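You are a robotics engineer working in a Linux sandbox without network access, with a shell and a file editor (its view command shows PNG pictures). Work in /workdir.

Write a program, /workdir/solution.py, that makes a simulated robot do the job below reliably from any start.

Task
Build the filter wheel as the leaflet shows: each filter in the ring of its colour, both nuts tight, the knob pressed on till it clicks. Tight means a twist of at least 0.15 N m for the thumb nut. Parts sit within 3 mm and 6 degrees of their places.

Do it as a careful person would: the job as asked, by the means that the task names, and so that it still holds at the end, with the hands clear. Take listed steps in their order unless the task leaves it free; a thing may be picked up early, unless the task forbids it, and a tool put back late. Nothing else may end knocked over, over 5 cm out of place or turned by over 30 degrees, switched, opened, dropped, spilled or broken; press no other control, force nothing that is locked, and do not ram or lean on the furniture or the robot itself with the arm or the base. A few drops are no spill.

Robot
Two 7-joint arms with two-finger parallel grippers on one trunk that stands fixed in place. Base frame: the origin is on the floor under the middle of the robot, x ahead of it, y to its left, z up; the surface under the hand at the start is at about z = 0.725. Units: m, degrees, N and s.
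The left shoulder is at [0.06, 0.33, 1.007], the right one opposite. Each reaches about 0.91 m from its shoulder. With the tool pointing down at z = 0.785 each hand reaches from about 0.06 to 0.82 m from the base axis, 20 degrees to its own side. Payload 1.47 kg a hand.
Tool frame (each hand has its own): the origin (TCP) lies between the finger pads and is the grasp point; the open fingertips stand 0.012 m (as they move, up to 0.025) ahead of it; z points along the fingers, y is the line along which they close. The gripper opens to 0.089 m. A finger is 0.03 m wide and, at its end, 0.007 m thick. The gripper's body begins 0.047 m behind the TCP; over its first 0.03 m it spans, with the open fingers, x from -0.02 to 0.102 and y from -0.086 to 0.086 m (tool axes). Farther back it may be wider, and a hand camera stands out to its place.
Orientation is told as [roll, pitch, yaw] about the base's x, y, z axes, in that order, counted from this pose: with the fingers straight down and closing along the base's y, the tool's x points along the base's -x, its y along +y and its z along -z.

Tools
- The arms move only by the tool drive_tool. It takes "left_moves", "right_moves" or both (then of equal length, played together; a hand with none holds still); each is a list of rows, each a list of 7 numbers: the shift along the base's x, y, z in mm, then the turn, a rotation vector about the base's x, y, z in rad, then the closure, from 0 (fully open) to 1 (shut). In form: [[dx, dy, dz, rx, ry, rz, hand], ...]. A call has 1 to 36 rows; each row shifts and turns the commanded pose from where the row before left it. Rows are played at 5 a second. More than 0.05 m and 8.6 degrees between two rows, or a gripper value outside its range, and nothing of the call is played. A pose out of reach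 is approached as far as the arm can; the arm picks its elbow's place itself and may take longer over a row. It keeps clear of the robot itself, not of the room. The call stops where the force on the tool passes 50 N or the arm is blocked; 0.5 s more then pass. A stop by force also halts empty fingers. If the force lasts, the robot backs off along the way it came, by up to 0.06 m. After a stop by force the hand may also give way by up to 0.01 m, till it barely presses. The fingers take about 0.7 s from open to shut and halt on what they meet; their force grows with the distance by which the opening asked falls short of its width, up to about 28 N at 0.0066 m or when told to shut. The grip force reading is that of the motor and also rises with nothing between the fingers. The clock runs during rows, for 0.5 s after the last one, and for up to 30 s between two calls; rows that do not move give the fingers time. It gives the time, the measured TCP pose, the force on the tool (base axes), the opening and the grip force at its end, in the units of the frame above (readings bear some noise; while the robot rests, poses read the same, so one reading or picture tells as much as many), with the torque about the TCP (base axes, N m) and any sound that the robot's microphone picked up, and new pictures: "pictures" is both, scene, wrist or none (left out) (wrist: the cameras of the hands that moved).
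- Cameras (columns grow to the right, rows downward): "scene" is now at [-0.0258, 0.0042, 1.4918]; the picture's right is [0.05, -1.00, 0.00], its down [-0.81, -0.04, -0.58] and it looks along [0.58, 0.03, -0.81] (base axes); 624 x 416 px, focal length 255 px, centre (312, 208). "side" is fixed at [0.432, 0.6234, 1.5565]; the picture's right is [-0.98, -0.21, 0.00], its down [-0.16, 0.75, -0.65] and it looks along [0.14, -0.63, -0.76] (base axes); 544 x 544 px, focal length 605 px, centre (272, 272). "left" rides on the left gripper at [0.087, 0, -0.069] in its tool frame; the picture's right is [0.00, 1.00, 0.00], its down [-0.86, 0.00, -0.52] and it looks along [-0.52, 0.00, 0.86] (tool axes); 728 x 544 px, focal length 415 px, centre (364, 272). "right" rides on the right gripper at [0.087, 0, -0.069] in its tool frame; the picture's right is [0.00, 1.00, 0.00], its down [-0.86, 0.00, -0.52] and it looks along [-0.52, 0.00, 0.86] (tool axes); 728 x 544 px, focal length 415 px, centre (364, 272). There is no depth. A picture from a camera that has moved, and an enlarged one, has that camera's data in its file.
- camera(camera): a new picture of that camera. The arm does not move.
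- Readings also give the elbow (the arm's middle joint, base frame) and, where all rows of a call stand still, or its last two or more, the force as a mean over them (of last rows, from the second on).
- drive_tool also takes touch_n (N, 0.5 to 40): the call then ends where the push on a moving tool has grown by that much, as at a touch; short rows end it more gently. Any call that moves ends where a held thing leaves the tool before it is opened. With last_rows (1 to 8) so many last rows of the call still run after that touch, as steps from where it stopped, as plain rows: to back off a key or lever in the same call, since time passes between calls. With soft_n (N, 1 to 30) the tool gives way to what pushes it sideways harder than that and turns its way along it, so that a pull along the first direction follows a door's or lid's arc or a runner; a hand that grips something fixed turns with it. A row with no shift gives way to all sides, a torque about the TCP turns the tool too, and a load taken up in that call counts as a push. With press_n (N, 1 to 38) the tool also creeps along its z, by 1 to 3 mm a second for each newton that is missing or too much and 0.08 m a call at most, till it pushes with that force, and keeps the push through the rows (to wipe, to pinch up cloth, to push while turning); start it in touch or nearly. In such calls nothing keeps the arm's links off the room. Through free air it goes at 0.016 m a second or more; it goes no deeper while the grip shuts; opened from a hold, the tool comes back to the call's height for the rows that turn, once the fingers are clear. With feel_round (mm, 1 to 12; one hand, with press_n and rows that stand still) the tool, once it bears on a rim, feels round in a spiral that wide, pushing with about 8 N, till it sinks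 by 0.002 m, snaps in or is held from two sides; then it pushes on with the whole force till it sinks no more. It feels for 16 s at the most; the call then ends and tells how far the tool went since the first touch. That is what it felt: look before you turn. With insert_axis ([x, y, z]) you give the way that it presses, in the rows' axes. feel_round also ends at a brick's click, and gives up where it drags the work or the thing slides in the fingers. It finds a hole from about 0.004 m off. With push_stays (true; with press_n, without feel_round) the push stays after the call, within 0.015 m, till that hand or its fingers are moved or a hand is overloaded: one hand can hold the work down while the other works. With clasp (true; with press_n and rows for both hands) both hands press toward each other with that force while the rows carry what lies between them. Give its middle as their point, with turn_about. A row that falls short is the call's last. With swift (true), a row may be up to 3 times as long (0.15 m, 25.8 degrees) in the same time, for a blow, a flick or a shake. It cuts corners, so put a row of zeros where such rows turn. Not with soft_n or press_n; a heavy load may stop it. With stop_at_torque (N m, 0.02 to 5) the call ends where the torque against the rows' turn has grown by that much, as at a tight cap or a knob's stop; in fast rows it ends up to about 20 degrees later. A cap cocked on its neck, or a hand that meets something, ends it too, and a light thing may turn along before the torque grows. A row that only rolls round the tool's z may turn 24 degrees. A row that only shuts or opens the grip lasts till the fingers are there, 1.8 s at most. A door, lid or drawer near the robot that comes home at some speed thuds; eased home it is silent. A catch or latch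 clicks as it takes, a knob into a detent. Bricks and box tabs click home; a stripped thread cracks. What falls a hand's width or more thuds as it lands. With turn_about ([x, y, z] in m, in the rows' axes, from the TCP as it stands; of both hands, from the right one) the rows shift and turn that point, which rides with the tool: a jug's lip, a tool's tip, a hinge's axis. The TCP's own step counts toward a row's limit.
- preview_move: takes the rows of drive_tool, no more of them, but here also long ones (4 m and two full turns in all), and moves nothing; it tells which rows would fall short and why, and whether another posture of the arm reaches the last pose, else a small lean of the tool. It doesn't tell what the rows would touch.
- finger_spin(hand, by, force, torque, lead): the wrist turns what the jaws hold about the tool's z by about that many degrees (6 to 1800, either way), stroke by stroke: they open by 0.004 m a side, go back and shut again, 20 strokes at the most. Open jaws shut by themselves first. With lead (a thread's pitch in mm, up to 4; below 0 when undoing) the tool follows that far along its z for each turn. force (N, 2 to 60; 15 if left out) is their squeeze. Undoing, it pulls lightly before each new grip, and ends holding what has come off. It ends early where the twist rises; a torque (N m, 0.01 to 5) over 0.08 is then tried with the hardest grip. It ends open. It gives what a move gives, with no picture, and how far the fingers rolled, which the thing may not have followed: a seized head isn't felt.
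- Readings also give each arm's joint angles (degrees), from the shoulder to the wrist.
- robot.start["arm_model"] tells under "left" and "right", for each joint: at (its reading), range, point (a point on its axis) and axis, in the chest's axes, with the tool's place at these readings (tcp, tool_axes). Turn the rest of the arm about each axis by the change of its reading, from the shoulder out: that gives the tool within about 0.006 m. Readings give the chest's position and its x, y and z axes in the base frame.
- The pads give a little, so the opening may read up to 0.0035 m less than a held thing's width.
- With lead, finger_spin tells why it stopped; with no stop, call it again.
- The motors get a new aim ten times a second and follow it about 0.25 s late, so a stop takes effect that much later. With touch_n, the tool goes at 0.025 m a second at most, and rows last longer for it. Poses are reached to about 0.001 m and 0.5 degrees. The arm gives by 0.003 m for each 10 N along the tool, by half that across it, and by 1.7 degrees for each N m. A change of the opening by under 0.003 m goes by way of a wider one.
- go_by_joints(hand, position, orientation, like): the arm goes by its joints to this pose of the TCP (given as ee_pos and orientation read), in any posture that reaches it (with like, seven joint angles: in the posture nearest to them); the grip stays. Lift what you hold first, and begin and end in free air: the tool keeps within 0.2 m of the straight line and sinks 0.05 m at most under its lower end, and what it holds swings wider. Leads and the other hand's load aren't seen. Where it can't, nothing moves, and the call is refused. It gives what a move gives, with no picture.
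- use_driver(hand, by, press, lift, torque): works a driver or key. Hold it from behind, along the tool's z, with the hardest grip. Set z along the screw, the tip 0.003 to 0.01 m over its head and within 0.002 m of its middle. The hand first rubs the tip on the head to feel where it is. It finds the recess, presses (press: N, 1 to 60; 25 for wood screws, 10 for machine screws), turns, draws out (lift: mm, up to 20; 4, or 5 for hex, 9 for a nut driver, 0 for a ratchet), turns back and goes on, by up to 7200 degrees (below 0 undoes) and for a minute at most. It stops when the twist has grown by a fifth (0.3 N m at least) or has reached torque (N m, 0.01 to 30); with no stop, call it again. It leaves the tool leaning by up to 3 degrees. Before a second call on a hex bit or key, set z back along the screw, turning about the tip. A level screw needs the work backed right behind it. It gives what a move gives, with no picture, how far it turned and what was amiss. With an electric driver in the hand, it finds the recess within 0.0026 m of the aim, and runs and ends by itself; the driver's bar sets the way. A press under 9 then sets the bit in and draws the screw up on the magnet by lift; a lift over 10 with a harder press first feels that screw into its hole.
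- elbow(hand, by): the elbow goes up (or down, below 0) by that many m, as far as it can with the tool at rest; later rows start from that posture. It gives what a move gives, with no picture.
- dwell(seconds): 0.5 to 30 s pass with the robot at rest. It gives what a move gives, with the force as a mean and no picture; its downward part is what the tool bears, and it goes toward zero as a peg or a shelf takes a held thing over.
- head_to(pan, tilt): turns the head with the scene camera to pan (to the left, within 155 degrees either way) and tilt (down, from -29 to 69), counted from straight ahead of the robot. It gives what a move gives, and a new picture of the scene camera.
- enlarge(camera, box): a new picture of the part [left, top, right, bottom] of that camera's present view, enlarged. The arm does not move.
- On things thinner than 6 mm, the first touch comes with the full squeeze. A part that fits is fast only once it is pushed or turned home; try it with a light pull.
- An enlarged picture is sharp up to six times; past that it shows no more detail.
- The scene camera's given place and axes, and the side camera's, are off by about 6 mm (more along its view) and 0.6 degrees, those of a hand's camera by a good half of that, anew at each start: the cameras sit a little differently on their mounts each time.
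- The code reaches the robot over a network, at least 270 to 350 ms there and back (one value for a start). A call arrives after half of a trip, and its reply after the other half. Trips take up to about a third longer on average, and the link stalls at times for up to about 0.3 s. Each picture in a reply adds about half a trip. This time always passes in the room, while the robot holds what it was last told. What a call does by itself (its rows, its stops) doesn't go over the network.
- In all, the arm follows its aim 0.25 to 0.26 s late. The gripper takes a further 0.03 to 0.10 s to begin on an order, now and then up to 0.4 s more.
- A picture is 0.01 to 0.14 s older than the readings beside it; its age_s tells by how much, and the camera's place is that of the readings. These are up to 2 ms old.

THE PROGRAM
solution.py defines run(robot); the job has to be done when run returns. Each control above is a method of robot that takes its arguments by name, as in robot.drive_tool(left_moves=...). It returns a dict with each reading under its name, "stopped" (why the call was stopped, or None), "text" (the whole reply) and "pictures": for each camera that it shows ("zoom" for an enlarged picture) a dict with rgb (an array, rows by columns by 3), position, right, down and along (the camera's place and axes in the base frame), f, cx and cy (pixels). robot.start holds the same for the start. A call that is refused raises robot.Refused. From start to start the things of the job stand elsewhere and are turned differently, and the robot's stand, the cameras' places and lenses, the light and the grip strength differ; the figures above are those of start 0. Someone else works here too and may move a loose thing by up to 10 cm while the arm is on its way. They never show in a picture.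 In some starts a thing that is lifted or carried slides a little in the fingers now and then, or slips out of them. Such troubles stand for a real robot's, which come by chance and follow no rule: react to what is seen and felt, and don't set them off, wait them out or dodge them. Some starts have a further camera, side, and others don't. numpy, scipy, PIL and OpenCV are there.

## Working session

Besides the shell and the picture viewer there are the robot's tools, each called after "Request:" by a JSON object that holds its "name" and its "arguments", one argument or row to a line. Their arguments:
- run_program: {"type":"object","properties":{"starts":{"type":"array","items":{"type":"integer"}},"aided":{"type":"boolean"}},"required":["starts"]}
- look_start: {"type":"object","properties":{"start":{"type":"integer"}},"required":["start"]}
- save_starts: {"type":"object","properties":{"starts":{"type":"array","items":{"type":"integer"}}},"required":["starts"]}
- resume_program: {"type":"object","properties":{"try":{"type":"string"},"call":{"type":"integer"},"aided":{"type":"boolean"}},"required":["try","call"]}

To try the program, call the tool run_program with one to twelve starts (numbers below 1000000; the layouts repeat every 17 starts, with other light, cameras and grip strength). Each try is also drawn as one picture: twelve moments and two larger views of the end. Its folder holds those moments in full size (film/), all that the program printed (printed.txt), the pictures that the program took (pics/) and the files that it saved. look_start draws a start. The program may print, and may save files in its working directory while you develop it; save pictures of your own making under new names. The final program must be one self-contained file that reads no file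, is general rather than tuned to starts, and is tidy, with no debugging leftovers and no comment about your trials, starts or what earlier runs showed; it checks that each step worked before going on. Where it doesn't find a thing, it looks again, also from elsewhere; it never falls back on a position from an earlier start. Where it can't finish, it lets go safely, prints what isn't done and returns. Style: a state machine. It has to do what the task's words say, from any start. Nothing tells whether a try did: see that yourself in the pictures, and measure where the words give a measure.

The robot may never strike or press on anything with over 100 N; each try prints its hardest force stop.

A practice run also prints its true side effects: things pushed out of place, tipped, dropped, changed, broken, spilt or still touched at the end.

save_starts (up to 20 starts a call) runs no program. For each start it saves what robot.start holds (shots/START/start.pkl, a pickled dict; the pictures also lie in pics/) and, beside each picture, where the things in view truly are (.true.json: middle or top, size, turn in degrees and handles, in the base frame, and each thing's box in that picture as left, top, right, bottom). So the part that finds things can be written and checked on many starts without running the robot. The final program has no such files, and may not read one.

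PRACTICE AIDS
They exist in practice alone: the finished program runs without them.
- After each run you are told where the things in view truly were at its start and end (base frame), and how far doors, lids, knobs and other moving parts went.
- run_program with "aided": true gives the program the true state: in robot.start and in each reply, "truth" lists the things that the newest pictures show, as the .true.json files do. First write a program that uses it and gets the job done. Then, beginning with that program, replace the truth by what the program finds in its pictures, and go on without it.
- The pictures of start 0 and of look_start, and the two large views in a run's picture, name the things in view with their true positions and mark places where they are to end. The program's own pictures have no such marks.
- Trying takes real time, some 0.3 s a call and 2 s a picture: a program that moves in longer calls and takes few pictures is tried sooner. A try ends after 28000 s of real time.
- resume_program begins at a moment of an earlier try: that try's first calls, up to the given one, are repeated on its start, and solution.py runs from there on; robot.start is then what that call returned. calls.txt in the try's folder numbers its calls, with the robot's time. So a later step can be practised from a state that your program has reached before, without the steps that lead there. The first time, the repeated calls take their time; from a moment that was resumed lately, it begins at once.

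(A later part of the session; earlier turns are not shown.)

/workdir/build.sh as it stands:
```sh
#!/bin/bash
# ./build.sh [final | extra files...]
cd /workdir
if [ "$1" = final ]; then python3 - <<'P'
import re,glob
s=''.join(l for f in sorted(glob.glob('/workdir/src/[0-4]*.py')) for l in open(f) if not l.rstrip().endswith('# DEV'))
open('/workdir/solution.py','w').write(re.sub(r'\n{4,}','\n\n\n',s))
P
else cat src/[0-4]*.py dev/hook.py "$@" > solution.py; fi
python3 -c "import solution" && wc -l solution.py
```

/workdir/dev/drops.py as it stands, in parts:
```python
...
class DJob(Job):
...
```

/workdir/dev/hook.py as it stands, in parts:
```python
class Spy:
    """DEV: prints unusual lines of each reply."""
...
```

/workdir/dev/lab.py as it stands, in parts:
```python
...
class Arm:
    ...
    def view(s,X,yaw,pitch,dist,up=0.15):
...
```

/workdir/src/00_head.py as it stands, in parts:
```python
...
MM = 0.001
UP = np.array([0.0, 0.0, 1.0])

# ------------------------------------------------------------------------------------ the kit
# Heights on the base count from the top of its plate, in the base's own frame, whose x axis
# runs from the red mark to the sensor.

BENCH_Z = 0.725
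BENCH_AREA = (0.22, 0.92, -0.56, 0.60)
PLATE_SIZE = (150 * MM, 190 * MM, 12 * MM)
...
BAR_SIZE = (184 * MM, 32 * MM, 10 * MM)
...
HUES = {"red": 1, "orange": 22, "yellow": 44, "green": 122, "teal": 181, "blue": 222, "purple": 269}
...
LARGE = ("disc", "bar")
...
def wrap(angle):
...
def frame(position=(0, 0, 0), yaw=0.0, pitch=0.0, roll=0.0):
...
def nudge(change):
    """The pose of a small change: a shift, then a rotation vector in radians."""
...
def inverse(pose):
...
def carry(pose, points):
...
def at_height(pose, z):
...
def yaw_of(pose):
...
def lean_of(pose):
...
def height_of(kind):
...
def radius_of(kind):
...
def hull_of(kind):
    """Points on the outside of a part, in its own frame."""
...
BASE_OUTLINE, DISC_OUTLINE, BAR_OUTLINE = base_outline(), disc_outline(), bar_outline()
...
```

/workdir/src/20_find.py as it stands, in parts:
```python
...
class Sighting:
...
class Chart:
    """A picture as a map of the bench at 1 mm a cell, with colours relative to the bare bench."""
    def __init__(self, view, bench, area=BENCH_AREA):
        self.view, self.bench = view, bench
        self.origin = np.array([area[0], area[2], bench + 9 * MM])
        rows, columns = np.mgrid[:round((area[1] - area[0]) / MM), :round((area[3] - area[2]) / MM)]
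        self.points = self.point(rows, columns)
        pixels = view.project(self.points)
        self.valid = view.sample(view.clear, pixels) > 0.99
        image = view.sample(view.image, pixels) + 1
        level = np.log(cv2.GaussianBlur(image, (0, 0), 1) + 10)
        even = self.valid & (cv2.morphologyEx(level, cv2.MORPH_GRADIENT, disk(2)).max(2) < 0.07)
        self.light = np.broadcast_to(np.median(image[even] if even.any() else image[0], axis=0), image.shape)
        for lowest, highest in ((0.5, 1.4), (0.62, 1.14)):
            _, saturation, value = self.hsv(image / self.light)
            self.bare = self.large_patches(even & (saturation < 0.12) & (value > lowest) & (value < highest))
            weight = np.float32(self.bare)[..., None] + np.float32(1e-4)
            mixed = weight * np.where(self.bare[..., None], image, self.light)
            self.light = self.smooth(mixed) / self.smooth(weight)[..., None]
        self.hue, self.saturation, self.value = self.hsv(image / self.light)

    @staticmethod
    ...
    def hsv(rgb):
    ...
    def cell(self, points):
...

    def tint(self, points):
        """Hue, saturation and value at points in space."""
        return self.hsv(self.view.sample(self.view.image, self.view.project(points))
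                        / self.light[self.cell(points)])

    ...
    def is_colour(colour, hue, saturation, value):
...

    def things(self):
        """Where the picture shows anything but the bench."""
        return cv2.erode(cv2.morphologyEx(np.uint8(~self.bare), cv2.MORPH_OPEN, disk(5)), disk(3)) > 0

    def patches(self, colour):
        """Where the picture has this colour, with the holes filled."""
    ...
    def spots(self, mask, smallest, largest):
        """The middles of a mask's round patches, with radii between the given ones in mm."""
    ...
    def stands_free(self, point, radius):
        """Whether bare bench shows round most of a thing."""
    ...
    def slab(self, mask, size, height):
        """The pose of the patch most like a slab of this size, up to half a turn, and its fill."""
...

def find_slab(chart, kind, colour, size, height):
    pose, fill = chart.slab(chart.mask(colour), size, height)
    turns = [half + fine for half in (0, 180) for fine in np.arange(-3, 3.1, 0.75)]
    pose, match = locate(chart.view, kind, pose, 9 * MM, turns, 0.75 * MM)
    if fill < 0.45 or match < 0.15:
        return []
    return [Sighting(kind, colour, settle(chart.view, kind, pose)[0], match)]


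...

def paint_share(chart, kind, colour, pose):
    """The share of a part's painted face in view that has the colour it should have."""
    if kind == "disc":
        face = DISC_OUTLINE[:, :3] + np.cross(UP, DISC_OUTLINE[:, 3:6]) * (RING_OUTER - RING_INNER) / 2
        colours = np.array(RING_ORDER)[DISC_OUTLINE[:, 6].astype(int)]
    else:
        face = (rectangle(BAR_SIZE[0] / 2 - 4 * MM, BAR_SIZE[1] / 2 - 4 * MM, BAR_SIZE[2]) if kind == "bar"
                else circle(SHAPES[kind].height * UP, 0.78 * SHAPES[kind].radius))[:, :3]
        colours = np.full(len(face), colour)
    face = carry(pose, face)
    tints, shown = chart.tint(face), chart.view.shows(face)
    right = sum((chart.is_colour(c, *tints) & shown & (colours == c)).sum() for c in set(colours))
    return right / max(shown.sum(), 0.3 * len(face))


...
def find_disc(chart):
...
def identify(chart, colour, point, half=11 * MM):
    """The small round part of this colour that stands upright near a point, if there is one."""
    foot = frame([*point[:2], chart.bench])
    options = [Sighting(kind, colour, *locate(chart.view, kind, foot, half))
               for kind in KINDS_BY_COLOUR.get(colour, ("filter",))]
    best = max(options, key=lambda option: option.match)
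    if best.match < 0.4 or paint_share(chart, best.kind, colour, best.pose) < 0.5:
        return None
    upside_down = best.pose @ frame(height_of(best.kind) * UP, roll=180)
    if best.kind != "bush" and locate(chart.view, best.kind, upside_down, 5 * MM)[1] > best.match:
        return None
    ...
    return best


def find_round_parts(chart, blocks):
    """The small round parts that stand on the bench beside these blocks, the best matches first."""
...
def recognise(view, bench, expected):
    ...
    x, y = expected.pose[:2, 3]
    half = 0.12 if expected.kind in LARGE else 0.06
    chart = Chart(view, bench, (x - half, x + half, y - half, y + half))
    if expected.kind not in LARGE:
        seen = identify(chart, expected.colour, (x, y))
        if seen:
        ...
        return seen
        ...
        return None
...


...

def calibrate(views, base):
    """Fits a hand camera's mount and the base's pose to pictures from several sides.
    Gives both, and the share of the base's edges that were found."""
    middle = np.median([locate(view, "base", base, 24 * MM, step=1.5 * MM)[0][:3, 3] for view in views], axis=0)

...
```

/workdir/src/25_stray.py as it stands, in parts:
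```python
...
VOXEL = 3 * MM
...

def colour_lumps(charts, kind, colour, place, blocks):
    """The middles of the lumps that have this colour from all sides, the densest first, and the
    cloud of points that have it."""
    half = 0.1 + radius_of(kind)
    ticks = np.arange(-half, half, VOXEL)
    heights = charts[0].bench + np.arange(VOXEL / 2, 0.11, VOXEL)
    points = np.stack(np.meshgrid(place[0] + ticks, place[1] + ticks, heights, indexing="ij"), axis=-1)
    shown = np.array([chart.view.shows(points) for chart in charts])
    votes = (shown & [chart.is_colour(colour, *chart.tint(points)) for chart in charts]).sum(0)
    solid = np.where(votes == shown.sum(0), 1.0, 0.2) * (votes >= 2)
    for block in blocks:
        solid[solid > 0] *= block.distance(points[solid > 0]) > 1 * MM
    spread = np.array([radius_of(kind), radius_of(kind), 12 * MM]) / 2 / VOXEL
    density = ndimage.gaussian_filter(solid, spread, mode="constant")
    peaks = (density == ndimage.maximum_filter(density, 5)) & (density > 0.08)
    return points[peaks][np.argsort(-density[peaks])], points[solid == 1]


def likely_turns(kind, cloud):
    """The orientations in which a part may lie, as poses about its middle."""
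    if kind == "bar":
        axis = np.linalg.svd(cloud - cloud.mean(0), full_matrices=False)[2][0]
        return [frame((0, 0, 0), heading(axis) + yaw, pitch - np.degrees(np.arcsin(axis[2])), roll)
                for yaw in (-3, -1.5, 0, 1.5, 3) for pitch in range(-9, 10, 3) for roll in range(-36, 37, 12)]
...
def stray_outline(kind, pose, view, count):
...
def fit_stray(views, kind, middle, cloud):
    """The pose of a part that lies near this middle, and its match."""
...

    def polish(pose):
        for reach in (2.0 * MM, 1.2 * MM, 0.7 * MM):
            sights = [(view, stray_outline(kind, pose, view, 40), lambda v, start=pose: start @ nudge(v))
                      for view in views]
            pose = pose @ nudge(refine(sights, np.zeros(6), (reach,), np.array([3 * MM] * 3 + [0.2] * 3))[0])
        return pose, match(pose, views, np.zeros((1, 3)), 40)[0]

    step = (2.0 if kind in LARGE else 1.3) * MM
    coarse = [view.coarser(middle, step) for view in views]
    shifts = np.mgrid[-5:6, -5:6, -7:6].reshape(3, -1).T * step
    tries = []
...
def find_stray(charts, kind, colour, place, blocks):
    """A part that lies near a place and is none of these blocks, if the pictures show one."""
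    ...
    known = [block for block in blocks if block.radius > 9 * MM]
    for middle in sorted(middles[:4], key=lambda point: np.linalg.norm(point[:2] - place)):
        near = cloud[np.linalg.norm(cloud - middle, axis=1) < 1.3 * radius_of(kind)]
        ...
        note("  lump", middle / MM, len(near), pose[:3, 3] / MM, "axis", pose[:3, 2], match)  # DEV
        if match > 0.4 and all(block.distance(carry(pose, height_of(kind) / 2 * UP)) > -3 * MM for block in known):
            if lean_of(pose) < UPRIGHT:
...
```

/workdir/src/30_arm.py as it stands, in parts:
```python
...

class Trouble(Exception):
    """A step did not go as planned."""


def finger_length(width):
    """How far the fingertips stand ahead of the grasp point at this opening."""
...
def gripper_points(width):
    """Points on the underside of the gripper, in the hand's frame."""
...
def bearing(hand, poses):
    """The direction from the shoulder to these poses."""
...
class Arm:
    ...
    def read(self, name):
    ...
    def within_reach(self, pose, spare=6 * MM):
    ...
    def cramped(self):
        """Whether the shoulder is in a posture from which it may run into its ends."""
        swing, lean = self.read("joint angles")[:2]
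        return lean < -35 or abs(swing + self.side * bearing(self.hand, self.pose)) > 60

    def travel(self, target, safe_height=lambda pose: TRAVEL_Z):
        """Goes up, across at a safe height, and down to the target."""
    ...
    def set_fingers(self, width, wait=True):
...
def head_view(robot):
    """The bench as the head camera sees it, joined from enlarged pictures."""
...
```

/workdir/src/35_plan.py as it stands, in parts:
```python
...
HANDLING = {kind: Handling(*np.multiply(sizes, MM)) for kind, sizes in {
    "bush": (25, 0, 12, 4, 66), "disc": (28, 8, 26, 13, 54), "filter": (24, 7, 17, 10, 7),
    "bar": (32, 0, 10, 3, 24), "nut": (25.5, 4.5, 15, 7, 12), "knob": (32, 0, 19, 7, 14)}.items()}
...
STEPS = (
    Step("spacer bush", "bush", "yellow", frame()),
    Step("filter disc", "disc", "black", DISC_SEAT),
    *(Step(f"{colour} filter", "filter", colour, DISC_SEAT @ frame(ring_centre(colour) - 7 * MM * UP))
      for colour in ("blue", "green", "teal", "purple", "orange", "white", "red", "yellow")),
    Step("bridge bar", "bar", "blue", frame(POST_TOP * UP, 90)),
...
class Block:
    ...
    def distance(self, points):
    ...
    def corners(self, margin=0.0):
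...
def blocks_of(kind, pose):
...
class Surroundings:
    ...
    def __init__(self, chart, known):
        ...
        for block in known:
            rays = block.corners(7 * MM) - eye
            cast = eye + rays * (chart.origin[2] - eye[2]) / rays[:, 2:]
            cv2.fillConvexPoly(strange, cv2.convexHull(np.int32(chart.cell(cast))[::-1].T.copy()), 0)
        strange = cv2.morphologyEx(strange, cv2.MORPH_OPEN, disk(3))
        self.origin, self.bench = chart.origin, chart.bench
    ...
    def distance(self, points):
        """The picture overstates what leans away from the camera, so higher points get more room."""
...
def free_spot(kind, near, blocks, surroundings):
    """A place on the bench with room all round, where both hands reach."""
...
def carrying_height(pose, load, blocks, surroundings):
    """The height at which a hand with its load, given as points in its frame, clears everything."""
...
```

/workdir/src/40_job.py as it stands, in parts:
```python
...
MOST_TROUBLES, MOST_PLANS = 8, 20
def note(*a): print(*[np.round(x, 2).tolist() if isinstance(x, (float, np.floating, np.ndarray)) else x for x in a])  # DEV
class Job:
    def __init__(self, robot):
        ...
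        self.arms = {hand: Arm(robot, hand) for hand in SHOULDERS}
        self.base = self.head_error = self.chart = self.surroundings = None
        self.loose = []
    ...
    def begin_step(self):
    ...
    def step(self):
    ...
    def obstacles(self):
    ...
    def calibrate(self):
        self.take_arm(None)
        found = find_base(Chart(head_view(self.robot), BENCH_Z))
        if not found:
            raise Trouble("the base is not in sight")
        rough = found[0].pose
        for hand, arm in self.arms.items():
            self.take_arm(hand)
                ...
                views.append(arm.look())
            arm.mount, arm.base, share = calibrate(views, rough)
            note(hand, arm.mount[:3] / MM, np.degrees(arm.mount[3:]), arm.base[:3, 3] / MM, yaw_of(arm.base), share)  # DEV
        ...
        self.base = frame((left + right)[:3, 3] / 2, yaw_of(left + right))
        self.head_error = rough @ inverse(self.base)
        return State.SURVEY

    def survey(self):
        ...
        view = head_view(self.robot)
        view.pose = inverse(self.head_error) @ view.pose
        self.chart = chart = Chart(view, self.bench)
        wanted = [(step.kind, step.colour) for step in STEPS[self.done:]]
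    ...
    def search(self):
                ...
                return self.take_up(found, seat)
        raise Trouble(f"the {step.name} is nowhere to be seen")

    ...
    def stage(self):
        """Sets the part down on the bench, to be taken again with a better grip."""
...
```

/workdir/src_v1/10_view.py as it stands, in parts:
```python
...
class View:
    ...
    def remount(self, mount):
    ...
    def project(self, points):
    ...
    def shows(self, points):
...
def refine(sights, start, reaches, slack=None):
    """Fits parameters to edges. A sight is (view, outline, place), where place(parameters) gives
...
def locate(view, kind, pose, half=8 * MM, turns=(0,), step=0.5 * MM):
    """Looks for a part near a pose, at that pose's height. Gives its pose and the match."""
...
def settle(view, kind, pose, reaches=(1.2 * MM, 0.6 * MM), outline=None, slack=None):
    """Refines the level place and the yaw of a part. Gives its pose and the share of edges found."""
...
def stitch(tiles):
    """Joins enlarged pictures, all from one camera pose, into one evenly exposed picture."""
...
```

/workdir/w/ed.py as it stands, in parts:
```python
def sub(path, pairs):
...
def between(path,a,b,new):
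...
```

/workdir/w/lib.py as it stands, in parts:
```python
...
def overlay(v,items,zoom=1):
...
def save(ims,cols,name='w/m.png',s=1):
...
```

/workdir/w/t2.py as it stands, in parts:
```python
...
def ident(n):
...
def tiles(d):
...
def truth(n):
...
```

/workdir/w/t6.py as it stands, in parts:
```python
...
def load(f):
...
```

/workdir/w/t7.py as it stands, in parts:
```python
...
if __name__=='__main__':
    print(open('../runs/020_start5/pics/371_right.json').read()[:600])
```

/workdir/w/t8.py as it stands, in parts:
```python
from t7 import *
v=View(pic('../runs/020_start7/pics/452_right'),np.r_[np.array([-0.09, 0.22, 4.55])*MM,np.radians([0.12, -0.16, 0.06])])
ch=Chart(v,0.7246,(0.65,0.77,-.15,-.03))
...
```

View /workdir/w/m.png

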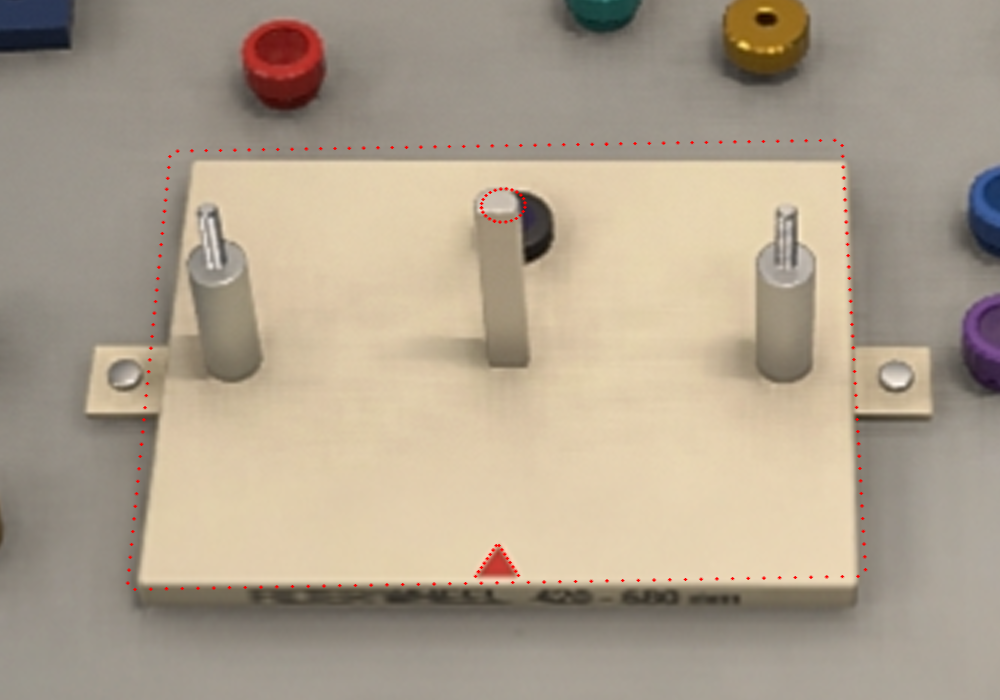

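```bash
cd /workdir; cp -r src src_v2; cat w/ed.py; cat > w/e1.py <<'E'
exec(open('/workdir/w/ed.py').read())
between(F,"    def tint(self, points):","    def things(self):",'''    def cast(self, points):
        """The cells that the camera sees behind these points in space."""
        rays = points - self.view.eye
        return self.cell(self.view.eye + rays * (self.origin[2] - self.view.eye[2]) / rays[..., 2:])

    def mask(self, colour):
        """Where the picture has this colour. White, which may lie in shade, is told by its contrast."""
        hue, saturation, value = self.hue, self.saturation, self.value
        if colour == "white":
            ground = cv2.morphologyEx(value, cv2.MORPH_OPEN, np.ones((27, 27)))
            return self.valid & (value > np.maximum(1.16 * ground, 0.55)) & (saturation < 0.15)
        if colour == "black":
            return self.valid & (value < 0.6) & (saturation < 0.2)
        if colour == "cream":
            return self.valid & (value > 1.1) & (saturation < 0.35)
        width, least = {"red": (11, 0.25), "orange": (10, 0.3), "yellow": (14, 0.3)}.get(colour, (20, 0.18))
        return self.valid & (abs(wrap(hue - HUES[colour])) < width) & (saturation > least)

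''')
sub(F,[("""        self.hue, self.saturation, self.value = self.hsv(image / self.light)
""","""        self.hue, self.saturation, self.value = self.hsv(image / light)
        self.mask = functools.cache(self.mask)
"""),
("self.light = np.broadcast_to(","light = np.broadcast_to("),("self.hsv(image / self.light)","self.hsv(image / light)"),("image, self.light)","image, light)"),("self.light = self.smooth","light = self.smooth"),
("""    face = carry(pose, face)
    tints, shown = chart.tint(face), chart.view.shows(face)
    right = sum((chart.is_colour(c, *tints) & shown & (colours == c)).sum() for c in set(colours))
    return right / max(shown.sum(), 0.3 * len(face))
""","""    cells = chart.cast(carry(pose, face))
    right = sum((chart.mask(c)[cells] & (colours == c)).sum() for c in set(colours))
    return right / max(chart.valid[cells].sum(), 0.3 * len(face))
"""),
("seen = identify(chart, expected.colour, (x, y))","seen = identify(chart, expected.colour, (x, y), 14 * MM)"),
("half = 0.12 if expected.kind in LARGE else 0.06","half = 0.13 if expected.kind in LARGE else 0.07"),
('locate(view, "base", base, 24 * MM, step=1.5 * MM)','locate(view, "base", base, 40 * MM, step=1.6 * MM)'),
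])
between(F,"def find_slab(","def paint_share(",'''def locate_slab(view, kind, pose):
    turns = [half + fine for half in (0, 180) for fine in np.arange(-3, 3.1, 0.75)]
    return locate(view, kind, pose, 9 * MM, turns, 0.75 * MM)


def find_base(chart):
    """The base's pose by the chart, and at the distance that its size in the picture tells."""
    pose, fill = chart.slab(chart.mask("cream"), PLATE_SIZE, chart.bench + PLATE_SIZE[2])
    eye = chart.view.eye
    sized, match = max((locate_slab(chart.view, "base", frame(farther * (pose[:3, 3] - eye)) @ pose)
                        for farther in np.arange(-0.06, 0.061, 0.01)), key=lambda fit: fit[1])
    if fill < 0.45 or match < 0.2:
        raise Trouble("the base is not in sight")
    ray = sized[:3, 3] - eye
    return frame(eye + ray * (pose[2, 3] - eye[2]) / ray[2], yaw_of(sized)), sized


def find_bar(chart):
    pose, fill = chart.slab(chart.mask("blue"), BAR_SIZE, chart.bench)
    pose, match = locate_slab(chart.view, "bar", pose)
    if fill < 0.45 or match < 0.15:
        return []
    return [Sighting("bar", "blue", settle(chart.view, "bar", pose)[0], match)]


''')
sub(F,[("def calibrate(views, base):",'''def calibrate_head(view, seen, base):
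    """Fits the head camera's mount, given the base as that camera sees it and as it stands."""
    pixels, points = view.project(carry(seen, BASE_OUTLINE[::8, :3])), carry(base, BASE_OUTLINE[::8, :3])
    slack = np.array([5 * MM, 5 * MM, 15 * MM, 0.007, 0.007, 0.007])

    def place(mount):
        view.remount(mount)
        return base

    def errors(mount):
        place(mount)
        return np.r_[(view.project(points) - pixels).ravel() / 4, mount / slack]

    rough = least_squares(errors, np.zeros(6), x_scale=slack).x
    return refine([(view, BASE_OUTLINE, place)], rough, np.array([3, 2, 1.2, 1.2]) * MM, slack / 8)[0]


def calibrate_hand(views, base):''')])
sub(A,[('''class Trouble(Exception):
    """A step did not go as planned."""


''',''),
('''        """Whether the shoulder is in a posture from which it may run into its ends."""
        swing, lean = self.read("joint angles")[:2]
        return lean < -35 or abs(swing + self.side * bearing(self.hand, self.pose)) > 60
''','''        """Whether the arm is in a posture from which a joint may run into its end."""
        swing, lean, upper_roll, _, lower_roll = self.read("joint angles")[:5]
        aside = swing + self.side * bearing(self.hand, self.pose)
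        return lean < -35 or max(abs(aside), abs(upper_roll), abs(lower_roll)) > 45
''')])
sub(H,[("UP = np.array([0.0, 0.0, 1.0])\n",'''UP = np.array([0.0, 0.0, 1.0])


class Trouble(Exception):
    """A step did not go as planned."""

''')])
sub(J,[('''        found = find_base(Chart(head_view(self.robot), BENCH_Z))
        if not found:
            raise Trouble("the base is not in sight")
        rough = found[0].pose
''','''        overview = head_view(self.robot)
        rough, sized = find_base(Chart(overview, BENCH_Z))
'''),("= calibrate(views, rough)","= calibrate_hand(views, rough)"),
("        self.head_error = rough @ inverse(self.base)\n","        self.head_mount = calibrate_head(overview, sized, self.base)\n        note('head', self.head_mount[:3] / MM, np.degrees(self.head_mount[3:]))  # DEV\n"),
("self.base = self.head_error =","self.base = self.head_mount ="),
("        view.pose = inverse(self.head_error) @ view.pose\n","        view.remount(self.head_mount)\n")])
sub(P,[('''            rays = block.corners(7 * MM) - eye
            cast = eye + rays * (chart.origin[2] - eye[2]) / rays[:, 2:]
            cv2.fillConvexPoly(strange, cv2.convexHull(np.int32(chart.cell(cast))[::-1].T.copy()), 0)
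''','''            cells = np.int32(chart.cast(block.corners(7 * MM)))
            cv2.fillConvexPoly(strange, cv2.convexHull(cells[::-1].T.copy()), 0)
''')])
between(S,"def colour_lumps(","def likely_turns(",'''def colour_lumps(charts, kind, colour, place, blocks):
    """The middles of the lumps that have this colour from all sides and rest on something, the
    densest first, and the cloud of points that have it."""
    bench, half = charts[0].bench, 0.1 + radius_of(kind)
    ticks = np.arange(-half, half, VOXEL)
    heights = bench + np.arange(VOXEL / 2, 0.11, VOXEL)
    points = np.stack(np.meshgrid(place[0] + ticks, place[1] + ticks, heights, indexing="ij"), axis=-1)
    shown = votes = 0
    for chart in charts:
        cells = chart.cast(points)
        shown, votes = shown + chart.valid[cells], votes + chart.patches(colour)[cells]
    solid = np.where(votes >= shown, 1.0, 0.2) * (votes >= 2)
    for block in blocks:
        solid[solid > 0] *= block.distance(points[solid > 0]) > 1 * MM
    spread = np.array([radius_of(kind), radius_of(kind), 12 * MM]) / 2 / VOXEL
    density = ndimage.gaussian_filter(solid, spread, mode="constant")
    peaks = (density == ndimage.maximum_filter(density, 5)) & (density > 0.08)
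    middles = points[peaks][np.argsort(-density[peaks])]
    over = np.min([middles[:, 2] - bench, *(block.distance(middles) for block in blocks)], axis=0)
    return middles[over < radius_of(kind) + 12 * MM], points[solid == 1]


''')
E
python3 w/e1.py; cat > w/t9.py <<'E'
exec(open('w/t2.py').read().split("if __name__")[0])
st=collections.defaultdict(list)
for d in sum((sorted(glob.glob(a)) for a in sys.argv[1:]),[]):
    n=int(d.split('start')[1]); t0=time.time(); v=stitch(tiles(d)); ch=Chart(v,.725); r,s=find_base(ch)
    tb=frame([round((r[0,3]-.585)/.05)*.05+.58455,round((r[1,3]-.02)/.05)*.05+.0203,.737])
    m=calibrate_head(v,s,tb); v.remount(m); ch=Chart(v,.725)
    F=find_round_parts(ch,blocks_of('base',tb))+find_disc(ch)+find_bar(ch); T=truth(n); errs=[]
    for t in T:
        near=[f for f in F if np.hypot(*(f.pose[:2,3]-t['centre'][:2]))<0.022]
        ok=[f for f in near if (f.kind,f.colour)==ident(t['name'])]
        if ok: st[t['name']].append(ok[0].match); errs.append(np.hypot(*(ok[0].pose[:2,3]-t['centre'][:2])))
        elif t['name'] not in('rotor',): print('MISS',n,t['name'],np.round(t['centre'],2),[(f.kind,f.colour,round(float(f.match),2)) for f in near])
    print(n,round(time.time()-t0,1),(r-tb)[:2,3]*1e3,np.round(m[:3]*1e3),'maxerr',round(max(errs)*1e3,1),'false',[(f.kind,f.colour,round(float(f.match),2),f.pose[:2,3].round(2).tolist()) for f in F if all(np.hypot(*(f.pose[:2,3]-t['centre'][:2]))>0.022 for t in T)])
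for k,v in st.items(): print(k,np.percentile(v,[0,50]).round(2),end='; ')
E
python3 w/t9.py 'runs/01[348]_start*' 'runs/020_start*' 2>&1 | tail -40
```

```text
def sub(path, pairs):
    s=open(path).read()
    for a,b in pairs:
        assert s.count(a)==1,(path,a,s.count(a))
        s=s.replace(a,b)
    open(path,'w').write(s)
def between(path,a,b,new):
    s=open(path).read(); i=s.index(a); j=s.index(b,i) if b else len(s)
    open(path,'w').write(s[:i]+new+s[j:])
H,W,F,S,A,P,J=['/workdir/src/'+n for n in '00_head.py 10_view.py 20_find.py 25_stray.py 30_arm.py 35_plan.py 40_job.py'.split()]
MISS 23 wheel knob [ 0.76 -0.03  0.74] []
23 5.7 [1.93 8.7 ] [ 2. -1.  8.] maxerr 1.1 false [('bush', 'yellow', 0.48, [0.62, 0.32]), ('filter', 'orange', 0.42, [0.57, 0.31])]
MISS 25 clamp washer [ 0.5  -0.28  0.73] []
25 7.1 [-2.82  5.7 ] [-1. -9. 11.] maxerr 1.5 false []
MISS 27 wheel knob [0.56 0.15 0.74] []
27 6.7 [-4.8 -6.3] [-3. -9.  9.] maxerr 2.3 false [('wide nut', 'green', 0.8, [0.63, -0.42]), ('filter', 'purple', 0.41, [0.66, 0.26])]
MISS 31 wheel knob [ 0.67 -0.13  0.74] []
31 6.4 [13.2 12.7] [ 11.  -0. -14.] maxerr 1.9 false [('wide nut', 'green', 0.79, [0.63, -0.37]), ('filter', 'orange', 0.41, [0.61, 0.36])]
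MISS 0 wheel knob [ 0.72 -0.01  0.74] []
MISS 0 clamp washer [ 0.5  -0.42  0.73] []
0 6.7 [-11.02  -4.09] [-2. -3. -7.] maxerr 1.5 false [('bush', 'yellow', 0.56, [0.42, 0.23])]
MISS 22 wheel knob [ 0.52 -0.14  0.74] []
22 5.5 [-7.05 -7.3 ] [-2. -3.  4.] maxerr 1.6 false [('washer', 'yellow', 0.86, [0.55, -0.47])]
MISS 23 wheel knob [ 0.76 -0.03  0.74] []
MISS 23 clamp washer [ 0.56 -0.42  0.73] []
23 5.6 [1.93 8.7 ] [ 3. -2.  8.] maxerr 1.7 false [('filter', 'orange', 0.43, [0.57, 0.31])]
MISS 1 wheel knob [ 0.7  -0.1   0.74] []
MISS 1 clamp washer [ 0.5  -0.48  0.73] []
1 6.1 [-8.05  5.45] [-0. -2.  8.] maxerr 1.4 false [('filter', 'red', 0.41, [0.57, -0.56])]
MISS 2 wheel knob [ 0.7  -0.05  0.74] []
2 5.6 [12.18 -1.3 ] [ 1. -2.  3.] maxerr 1.2 false [('wide nut', 'green', 0.77, [0.58, -0.47])]
MISS 3 wheel knob [ 0.64 -0.19  0.74] []
MISS 3 clamp washer [ 0.5  -0.32  0.73] []
3 6.9 [ 6.95 -1.3 ] [-1.  0. -3.] maxerr 2.0 false []
MISS 4 wheel knob [ 0.68 -0.22  0.74] []
MISS 4 clamp washer [ 0.5  -0.28  0.73] []
4 7.2 [4.66 0.46] [-0. -4.  8.] maxerr 1.8 false []
MISS 5 wheel knob [ 0.52 -0.14  0.74] []
5 7.2 [16.18  6.94] [ 3. -0. -1.] maxerr 2.0 false [('washer', 'yellow', 0.87, [0.55, -0.47]), ('wide nut', 'green', 0.8, [0.63, -0.47]), ('filter', 'red', 0.4, [0.62, -0.56])]
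MISS 6 wheel knob [ 0.76 -0.03  0.74] []
6 6.4 [-7.04  7.93] [ 5. -7. -6.] maxerr 1.2 false []
MISS 5 wheel knob [ 0.52 -0.14  0.74] []
5 6.4 [16.18  6.94] [ 3. -0. -1.] maxerr 1.9 false [('washer', 'yellow', 0.87, [0.55, -0.47]), ('wide nut', 'green', 0.8, [0.63, -0.47]), ('filter', 'red', 0.4, [0.62, -0.56])]
MISS 7 white filter [ 0.52 -0.2   0.73] []
MISS 7 clamp washer [ 0.5  -0.38  0.73] []
7 6.9 [-17.01 -12.12] [ -5.  -6. -16.] maxerr 1.8 false [('bush', 'yellow', 0.55, [0.41, 0.25])]
spacer bush [0.8  0.84]; filter disc [1. 1.]; purple filter [0.73 0.76]; blue filter [0.76 0.79]; teal filter [0.75 0.78]; green filter [0.71 0.76]; yellow filter [0.74 0.76]; orange filter [0.73 0.76]; red filter [0.73 0.77]; white filter [0.55 0.64]; bridge bar [0.83 0.84]; thumb nut [0.7  0.81]; clamp washer [0.85 0.86]; rotor thumb nut [0.79 0.8 ]; wheel knob [0.71 0.71]; 
```

```bash
cd /workdir; cat > w/t10.py <<'E'
exec(open('w/t2.py').read().split("if __name__")[0])
ims=[]
for d,name in [('runs/020_start7','white filter'),('runs/020_start7','wheel knob'),('runs/020_start5','wheel knob'),('runs/018_start1','wheel knob'),('runs/018_start3','wheel knob')]:
    n=int(d.split('start')[1]); v=stitch(tiles(d)); ch=Chart(v,.725); r,s=find_base(ch)
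    tb=frame([round((r[0,3]-.585)/.05)*.05+.58455,round((r[1,3]-.02)/.05)*.05+.0203,.737])
    m=calibrate_head(v,s,tb); v.remount(m); ch=Chart(v,.725)
    t=[t for t in truth(n) if t['name']==name][0]; k,c=ident(name)
    sp=[p for p in ch.spots(ch.patches(c),6,21) if np.hypot(*(p[:2]-t['centre'][:2]))<.025]
    p,m=locate(v,k,frame([*t['centre'][:2],.725]),11*MM); up,mu=locate(v,k,p@frame(height_of(k)*UP,roll=180),5*MM)
    print(d,name,sp,[ch.stands_free(q,15*MM) for q in sp],m,mu,paint_share(ch,k,c,p))
    v.rgb=np.uint8(np.clip(v.rgb,0,255)); u=(v.project(p[:3,3]+.01*UP)*4).astype(int)
    ims.append(overlay(v,[],4)[u[1]-150:u[1]+150,u[0]-150:u[0]+150]); r0,c0=ch.cell(p[:3,3])
    ims.append(cv2.resize(np.uint8(np.dstack([ch.mask(c),ch.patches(c),ch.bare])*255)[r0-30:r0+30,c0-30:c0+30][::-1,::-1],(300,300),interpolation=0))
save(ims[::2]+ims[1::2],5)
E
python3 w/t10.py
```

```text
runs/020_start7 white filter [array([ 0.53, -0.2 ,  0.73])] [np.True_] 0.58231133 0.6055985 1.0
runs/020_start7 wheel knob [array([0.43, 0.1 , 0.73])] [np.True_] 0.7048193 0.70233953 1.0
runs/020_start5 wheel knob [array([ 0.52, -0.14,  0.73])] [np.True_] 0.6776213 0.6772891 1.0
runs/018_start1 wheel knob [array([ 0.7 , -0.1 ,  0.73])] [np.True_] 0.505492 0.60723877 1.0
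runs/018_start3 wheel knob [array([ 0.63, -0.19,  0.73])] [np.True_] 0.54537356 0.63631296 1.0
```

View /workdir/w/m.png

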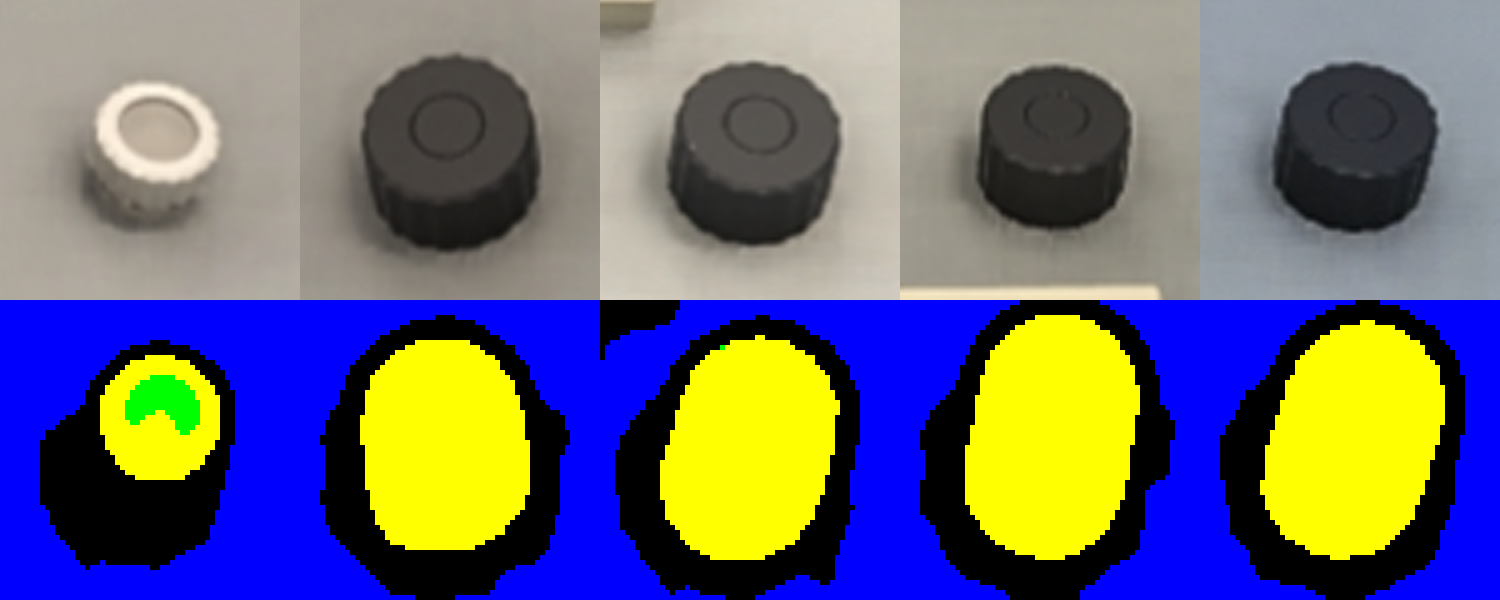

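```bash
cd /workdir; cat > w/e1.py <<'E'
exec(open('/workdir/w/ed.py').read())
sub(F,[('if best.kind != "bush" and locate(','if best.kind == "nut" and locate(')])
sub(S,[('''    def polish(pose):
        for reach''','''    def polish(start):
        pose = start
        for reach'''),
('''        return pose, match(pose, views, np.zeros((1, 3)), 40)[0]
''','''        strayed = np.linalg.norm((pose - start)[:3, 3]) > radius_of(kind)
        return pose, 0.0 if strayed else match(pose, views, np.zeros((1, 3)), 40)[0]
'''),('lambda v, start=pose: start @ nudge(v))','lambda v, base=pose: base @ nudge(v))'),("middles[:4]","middles[:6]")])
E
python3 w/e1.py; cat > w/t11.py <<'E'
from t6 import *
import t6
for f in sum((sorted(glob.glob(a)) for a in sys.argv[1:]),[]):
    d=load(f); t0=time.time()
    mid,cloud=colour_lumps(d['charts'],d['kind'],d['colour'],d['place'],d['blocks'])
    print(f[-22:],d['kind'],d['colour'],np.round(d['place'],2),len(mid),end=' ')
    log=[]
    import lib
    find_stray.__globals__['note']=lambda *a: log.append(round(float(a[-1]),2))
    s=find_stray(d['charts'],d['kind'],d['colour'],d['place'],d['blocks'])
    print(log,s and ((s.pose[:3,3]*1e3).round().tolist(),round(lean_of(s.pose))),round(time.time()-t0,1))
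E
cd w; python3 t11.py '../runs/020_start7/insp*.pkl' '../runs/020_start5/insp0?.pkl' '../runs/020_start5/insp1[0-9].pkl'
```

```text
/020_start7/insp01.pkl disc black [0.48 0.14] 1 [0.36] None 6.2
/020_start7/insp02.pkl disc black [ 0.5  -0.46] 1 [0.31] None 6.0
/020_start7/insp03.pkl disc black [0.52 0.09] 1 [0.37] None 6.4
/020_start7/insp04.pkl disc black [0.48 0.15] 1 [0.73] ([444.0, 188.0, 725.0], 0) 6.6
/020_start7/insp05.pkl filter blue [ 0.63 -0.05] 2 [0.77] ([638.0, -77.0, 726.0], 0) 7.1
/020_start7/insp06.pkl filter green [0.63 0.07] 1 [0.68] ([630.0, 71.0, 751.0], 0) 7.2
/020_start7/insp07.pkl filter orange [0.57 0.09] 2 [0.66] ([555.0, 99.0, 774.0], 144) 7.1
/020_start7/insp08.pkl filter orange [0.44 0.17] 1 [0.67] ([438.0, 168.0, 737.0], 90) 6.7
/020_start7/insp09.pkl filter orange [0.44 0.18] 1 [0.73] ([439.0, 185.0, 725.0], 0) 7.0
/020_start7/insp10.pkl filter white [ 0.53 -0.09] 4 [0.68] ([532.0, -87.0, 726.0], 0) 6.2
/020_start7/insp11.pkl filter red [0.57 0.1 ] 1 [0.66] ([555.0, 96.0, 757.0], 43) 6.9
/020_start7/insp12.pkl filter red [0.45 0.17] 2 [0.8] ([449.0, 169.0, 726.0], 0) 7.7
/020_start7/insp13.pkl filter yellow [ 0.71 -0.09] 2 [0.76] ([720.0, -93.0, 726.0], 0) 10.5
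/020_start7/insp14.pkl filter yellow [ 0.7  -0.07] 2 [0.68] ([724.0, -73.0, 742.0], 179) 9.2
/020_start7/insp15.pkl filter yellow [ 0.55 -0.11] 1 [0.65] ([544.0, -104.0, 734.0], 70) 8.3
/020_start7/insp16.pkl filter yellow [ 0.54 -0.1 ] 1 [0.74] ([541.0, -100.0, 726.0], 0) 8.9
/020_start7/insp17.pkl nut yellow [0.59 0.19] 1 [0.38] None 8.1
/020_start7/insp18.pkl nut yellow [0.73 0.06] 3 [0.71] ([739.0, 69.0, 741.0], 176) 8.5
/020_start7/insp19.pkl nut yellow [ 0.55 -0.11] 1 [0.56] ([548.0, -111.0, 738.0], 90) 9.1
/020_start7/insp20.pkl nut yellow [ 0.55 -0.11] 1 [0.79] ([548.0, -112.0, 726.0], 0) 9.4
/020_start7/insp21.pkl nut yellow [ 0.59 -0.06] 0 [] None 0.3
/020_start7/insp22.pkl nut yellow [ 0.71 -0.  ] 2 [0.61] ([720.0, 8.0, 738.0], 92) 9.5
/020_start7/insp23.pkl nut yellow [ 0.56 -0.11] 1 [0.78] ([564.0, -112.0, 726.0], 0) 8.6
/020_start5/insp01.pkl disc black [0.61 0.12] 1 [0.71] ([614.0, 123.0, 731.0], 6) 8.1
/020_start5/insp02.pkl disc black [0.39 0.09] 1 [0.76] ([393.0, 90.0, 725.0], 0) 7.0
/020_start5/insp03.pkl filter green [ 0.71 -0.14] 2 [0.62] ([710.0, -180.0, 736.0], 87) 9.3
/020_start5/insp04.pkl filter green [ 0.46 -0.21] 1 [0.68] ([466.0, -213.0, 736.0], 90) 9.4
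/020_start5/insp05.pkl filter green [ 0.47 -0.2 ] 1 [0.77] ([471.0, -205.0, 725.0], 0) 10.1
/020_start5/insp06.pkl filter teal [ 0.61 -0.12] 2 [0.67] ([544.0, -162.0, 742.0], 174) 6.8
/020_start5/insp07.pkl filter teal [ 0.54 -0.16] 2 [0.67] ([543.0, -163.0, 741.0], 177) 6.8
/020_start5/insp08.pkl filter teal [ 0.54 -0.16] 2 [0.66] ([542.0, -163.0, 741.0], 175) 6.1
/020_start5/insp09.pkl filter teal [ 0.47 -0.21] 1 [0.64] ([467.0, -214.0, 737.0], 90) 6.7
/020_start5/insp10.pkl filter teal [ 0.47 -0.2 ] 1 [0.77] ([468.0, -205.0, 725.0], 0) 7.8
/020_start5/insp11.pkl filter white [ 0.81 -0.3 ] 3 [0.68] ([808.0, -294.0, 725.0], 0) 7.0
/020_start5/insp12.pkl filter white [ 0.83 -0.14] 4 [0.31, 0.31, 0.21, 0.24] None 25.8
/020_start5/insp13.pkl filter white [ 0.7  -0.11] 4 [0.16, 0.18, 0.31, 0.35] None 28.7
/020_start5/insp14.pkl filter white [ 0.58 -0.11] 3 [0.19, 0.31, 0.47] None 21.9
/020_start5/insp15.pkl filter white [ 0.61 -0.03] 6 [0.47, 0.21, 0.3, 0.24] None 35.6
/020_start5/insp16.pkl filter white [0.7  0.05] 4 [0.28, 0.18, 0.34, 0.21] None 40.2
/020_start5/insp17.pkl filter white [0.57 0.05] 9 [0.2, 0.37, 0.46, 0.16, 0.22] None 43.5
/020_start5/insp18.pkl filter white [ 0.7  -0.27] 1 [0.69] ([808.0, -295.0, 725.0], 0) 8.8
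/020_start5/insp19.pkl filter white [ 0.7  -0.45] 1 [0.25] None 7.3
```

```bash
cd /workdir/w; cat > t12.py <<'E'
from t6 import *
ims=[]
for f in sys.argv[1:]:
    d=load(f); mid,cloud=colour_lumps(d['charts'],d['kind'],d['colour'],d['place'],d['blocks']); k=d['kind']; fits=[]
    for m in mid[:6]:
        near=cloud[np.linalg.norm(cloud-m,axis=1)<1.3*radius_of(k)]
        if len(near)>=10: fits.append((*fit_stray([c.view for c in d['charts']],k,m,near),m))
    p,s,m=max(fits,key=lambda x:x[1]); print(f,m*1e3,p[:3,3]*1e3,p[:3,2],s)
    for c in d['charts']:
        z=1 if k in LARGE else 3; im=overlay(c.view,[(stray_outline(k,p,c.view,40),p,(255,0,0))],z); u=(c.view.project(m)*z).astype(int)
        im=np.pad(im,((200,200),(200,200),(0,0))); u=np.clip(u,0,np.array(im.shape[1::-1])-400); ims.append(im[u[1]:u[1]+400,u[0]:u[0]+400])
save(ims,6 if len(ims)>3 else 3,s=0.7)
E
python3 t12.py ../runs/020_start7/insp0[13].pkl ../runs/020_start5/insp1[4567].pkl
```

```text
../runs/020_start7/insp01.pkl [465.3  145.   735.43] [474.22 148.62 733.16] [0.09 0.15 0.98] 0.36451766
../runs/020_start7/insp03.pkl [467.   136.   738.43] [478.27 144.56 735.  ] [-0.13  0.17  0.98] 0.36969328
../runs/020_start5/insp14.pkl [590.   -32.   765.05] [591.89 -33.44 762.64] [-0.01  0.67 -0.74] 0.47354004
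../runs/020_start5/insp15.pkl [592.   -28.   765.05] [589.07 -25.75 763.53] [ 0.13 -0.26 -0.96] 0.46850064
../runs/020_start5/insp16.pkl [634.    82.   738.05] [635.43  70.81 735.94] [-0.    0.9  -0.44] 0.338176
../runs/020_start5/insp17.pkl [590.   -26.   765.05] [592.33 -25.62 763.83] [-0.13 -0.28 -0.95] 0.4634563
```

View /workdir/w/m.png

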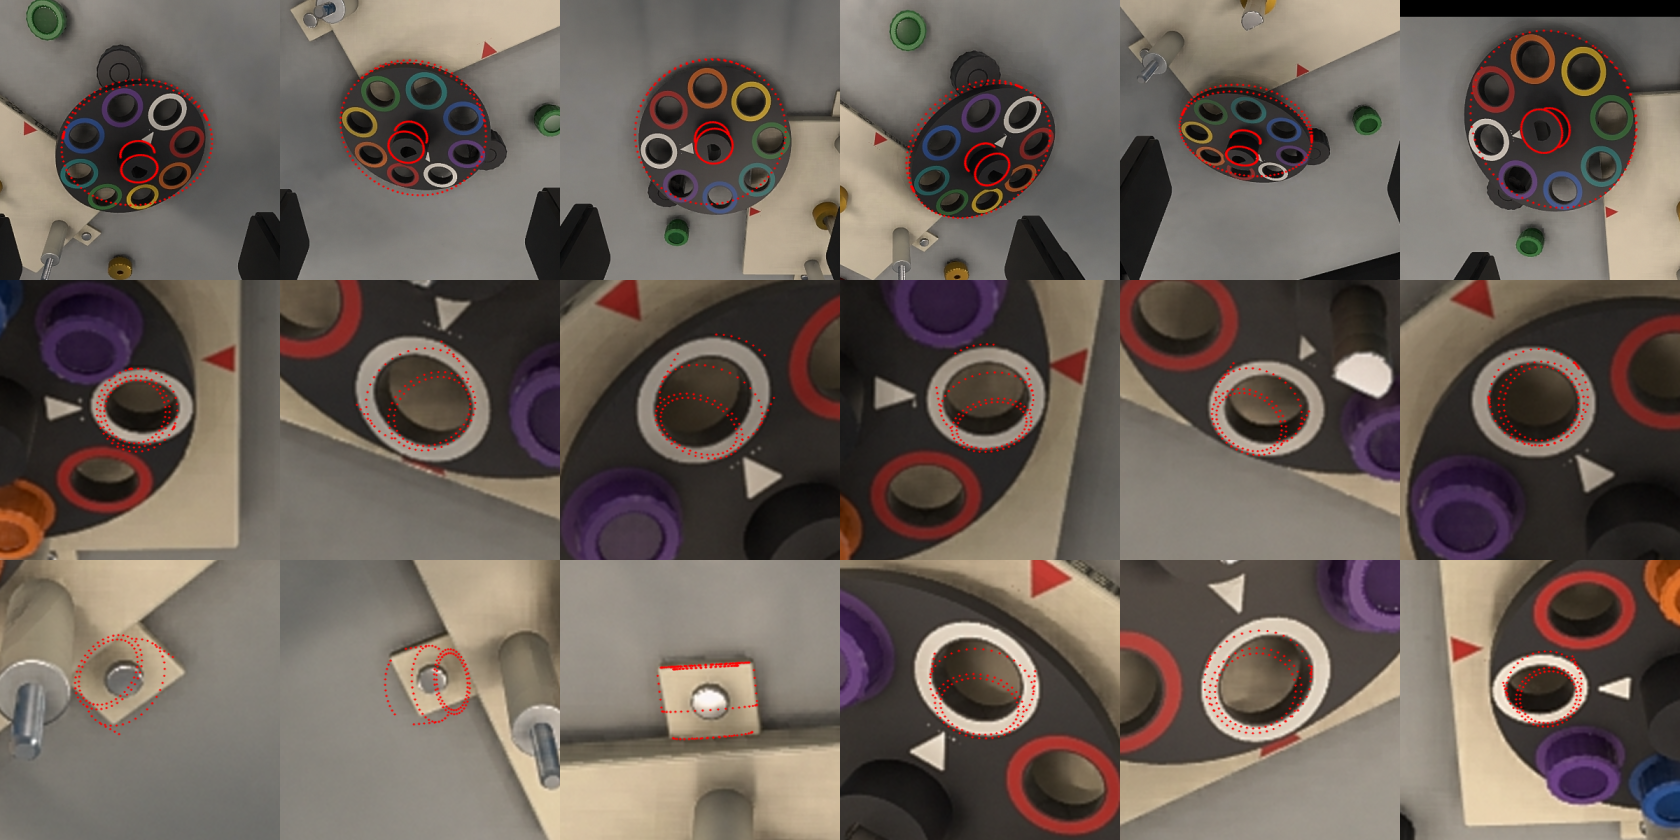

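```bash
cd /workdir; cat > w/e1.py <<'E'
exec(open('/workdir/w/ed.py').read())
sub(S,[('''    step = (2.0 if kind in LARGE else 1.3) * MM
''','''    step, aside = (2.3 * MM, 8) if kind in LARGE else (1.3 * MM, 5)
'''),("np.mgrid[-5:6, -5:6, -7:6]","np.mgrid[-aside:aside + 1, -aside:aside + 1, -7:6]"),
("if match > 0.4 and all(","if match > (0.42 if kind in LARGE else 0.5) and all(")])
sub(J,[('''        raise Trouble(f"the {step.name} is nowhere to be seen")''','''        self.troubles += MOST_TROUBLES // 2
        raise Trouble(f"the {step.name} is nowhere to be seen")''')])
E
python3 w/e1.py; cat > dev/droplab.py <<'E'


class LabJob(DJob):
    TODO = [("knob", 4), ("bridge bar", 2), ("spacer bush", 1)]

    def __init__(self, robot):
        DJob.__init__(self, robot)
        self.todo = [list(t) for t in self.TODO]

    def built(self):
        return blocks_of("base", self.base)

    def survey(self):
        keep, self.done = self.done, 0
        state = Job.survey(self)
        self.done = [s.name for s in STEPS].index(self.todo[0][0])
        return state

    def carry_to(self, target):
        arm = self.arm
        if self.route.spot is None:
            load = np.vstack([gripper_points(HANDLING[self.step.kind].width), carry(self.hold, hull_of(self.step.kind))])
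            blocks = self.obstacles()
            sh = lambda pose: carrying_height(pose, load, blocks, self.surroundings)
            if self.todo[0][1] == 0:
                self.todo.pop(0)
                spot = free_spot(self.step.kind, arm.pose, blocks, self.surroundings)
                self.route.spot = frame(spot[:3, 3], yaw_of(arm.pose @ self.hold))
                self.stage()
                if not self.todo:
                    raise SystemExit
                self.begin_step()
                raise Trouble("next part")
            self.todo[0][1] -= 1
            tilt = 0 if self.step.kind in LARGE else self.rng.choice([-30, 45, 55])
            p = frame(self.base[:3, 3] + [*self.rng.uniform(-0.07, 0.03, 1), *self.rng.uniform(-0.08, 0.08, 1), 0.1], bearing(arm.hand, self.base) + 180 + self.rng.uniform(-60, 60), tilt)
            p = arm.within_reach(at_height(p, sh(p) + 0.02), 15 * MM)
            arm.travel(p, sh)
            note("DROP", self.step.name, "at", p[:3, 3], "tilt", tilt)
            arm.set_fingers(HANDLING[self.step.kind].width + 8 * MM)
            self.troubles = self.plans = 0
            raise Trouble("dropped on purpose")
        Job.carry_to(self, target)


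def run(robot):
    try:
        LabJob(Spy(robot)).run()
    except SystemExit:
        pass
E
./build.sh dev/drops.py dev/droplab.py; (cd w; python3 t11.py '../runs/020_start7/insp0[13].pkl')
```

```text
1855 solution.py
/020_start7/insp01.pkl disc black [0.48 0.14] 1 [0.34] None 12.0
/020_start7/insp03.pkl disc black [0.52 0.09] 1 [0.32] None 14.2
```

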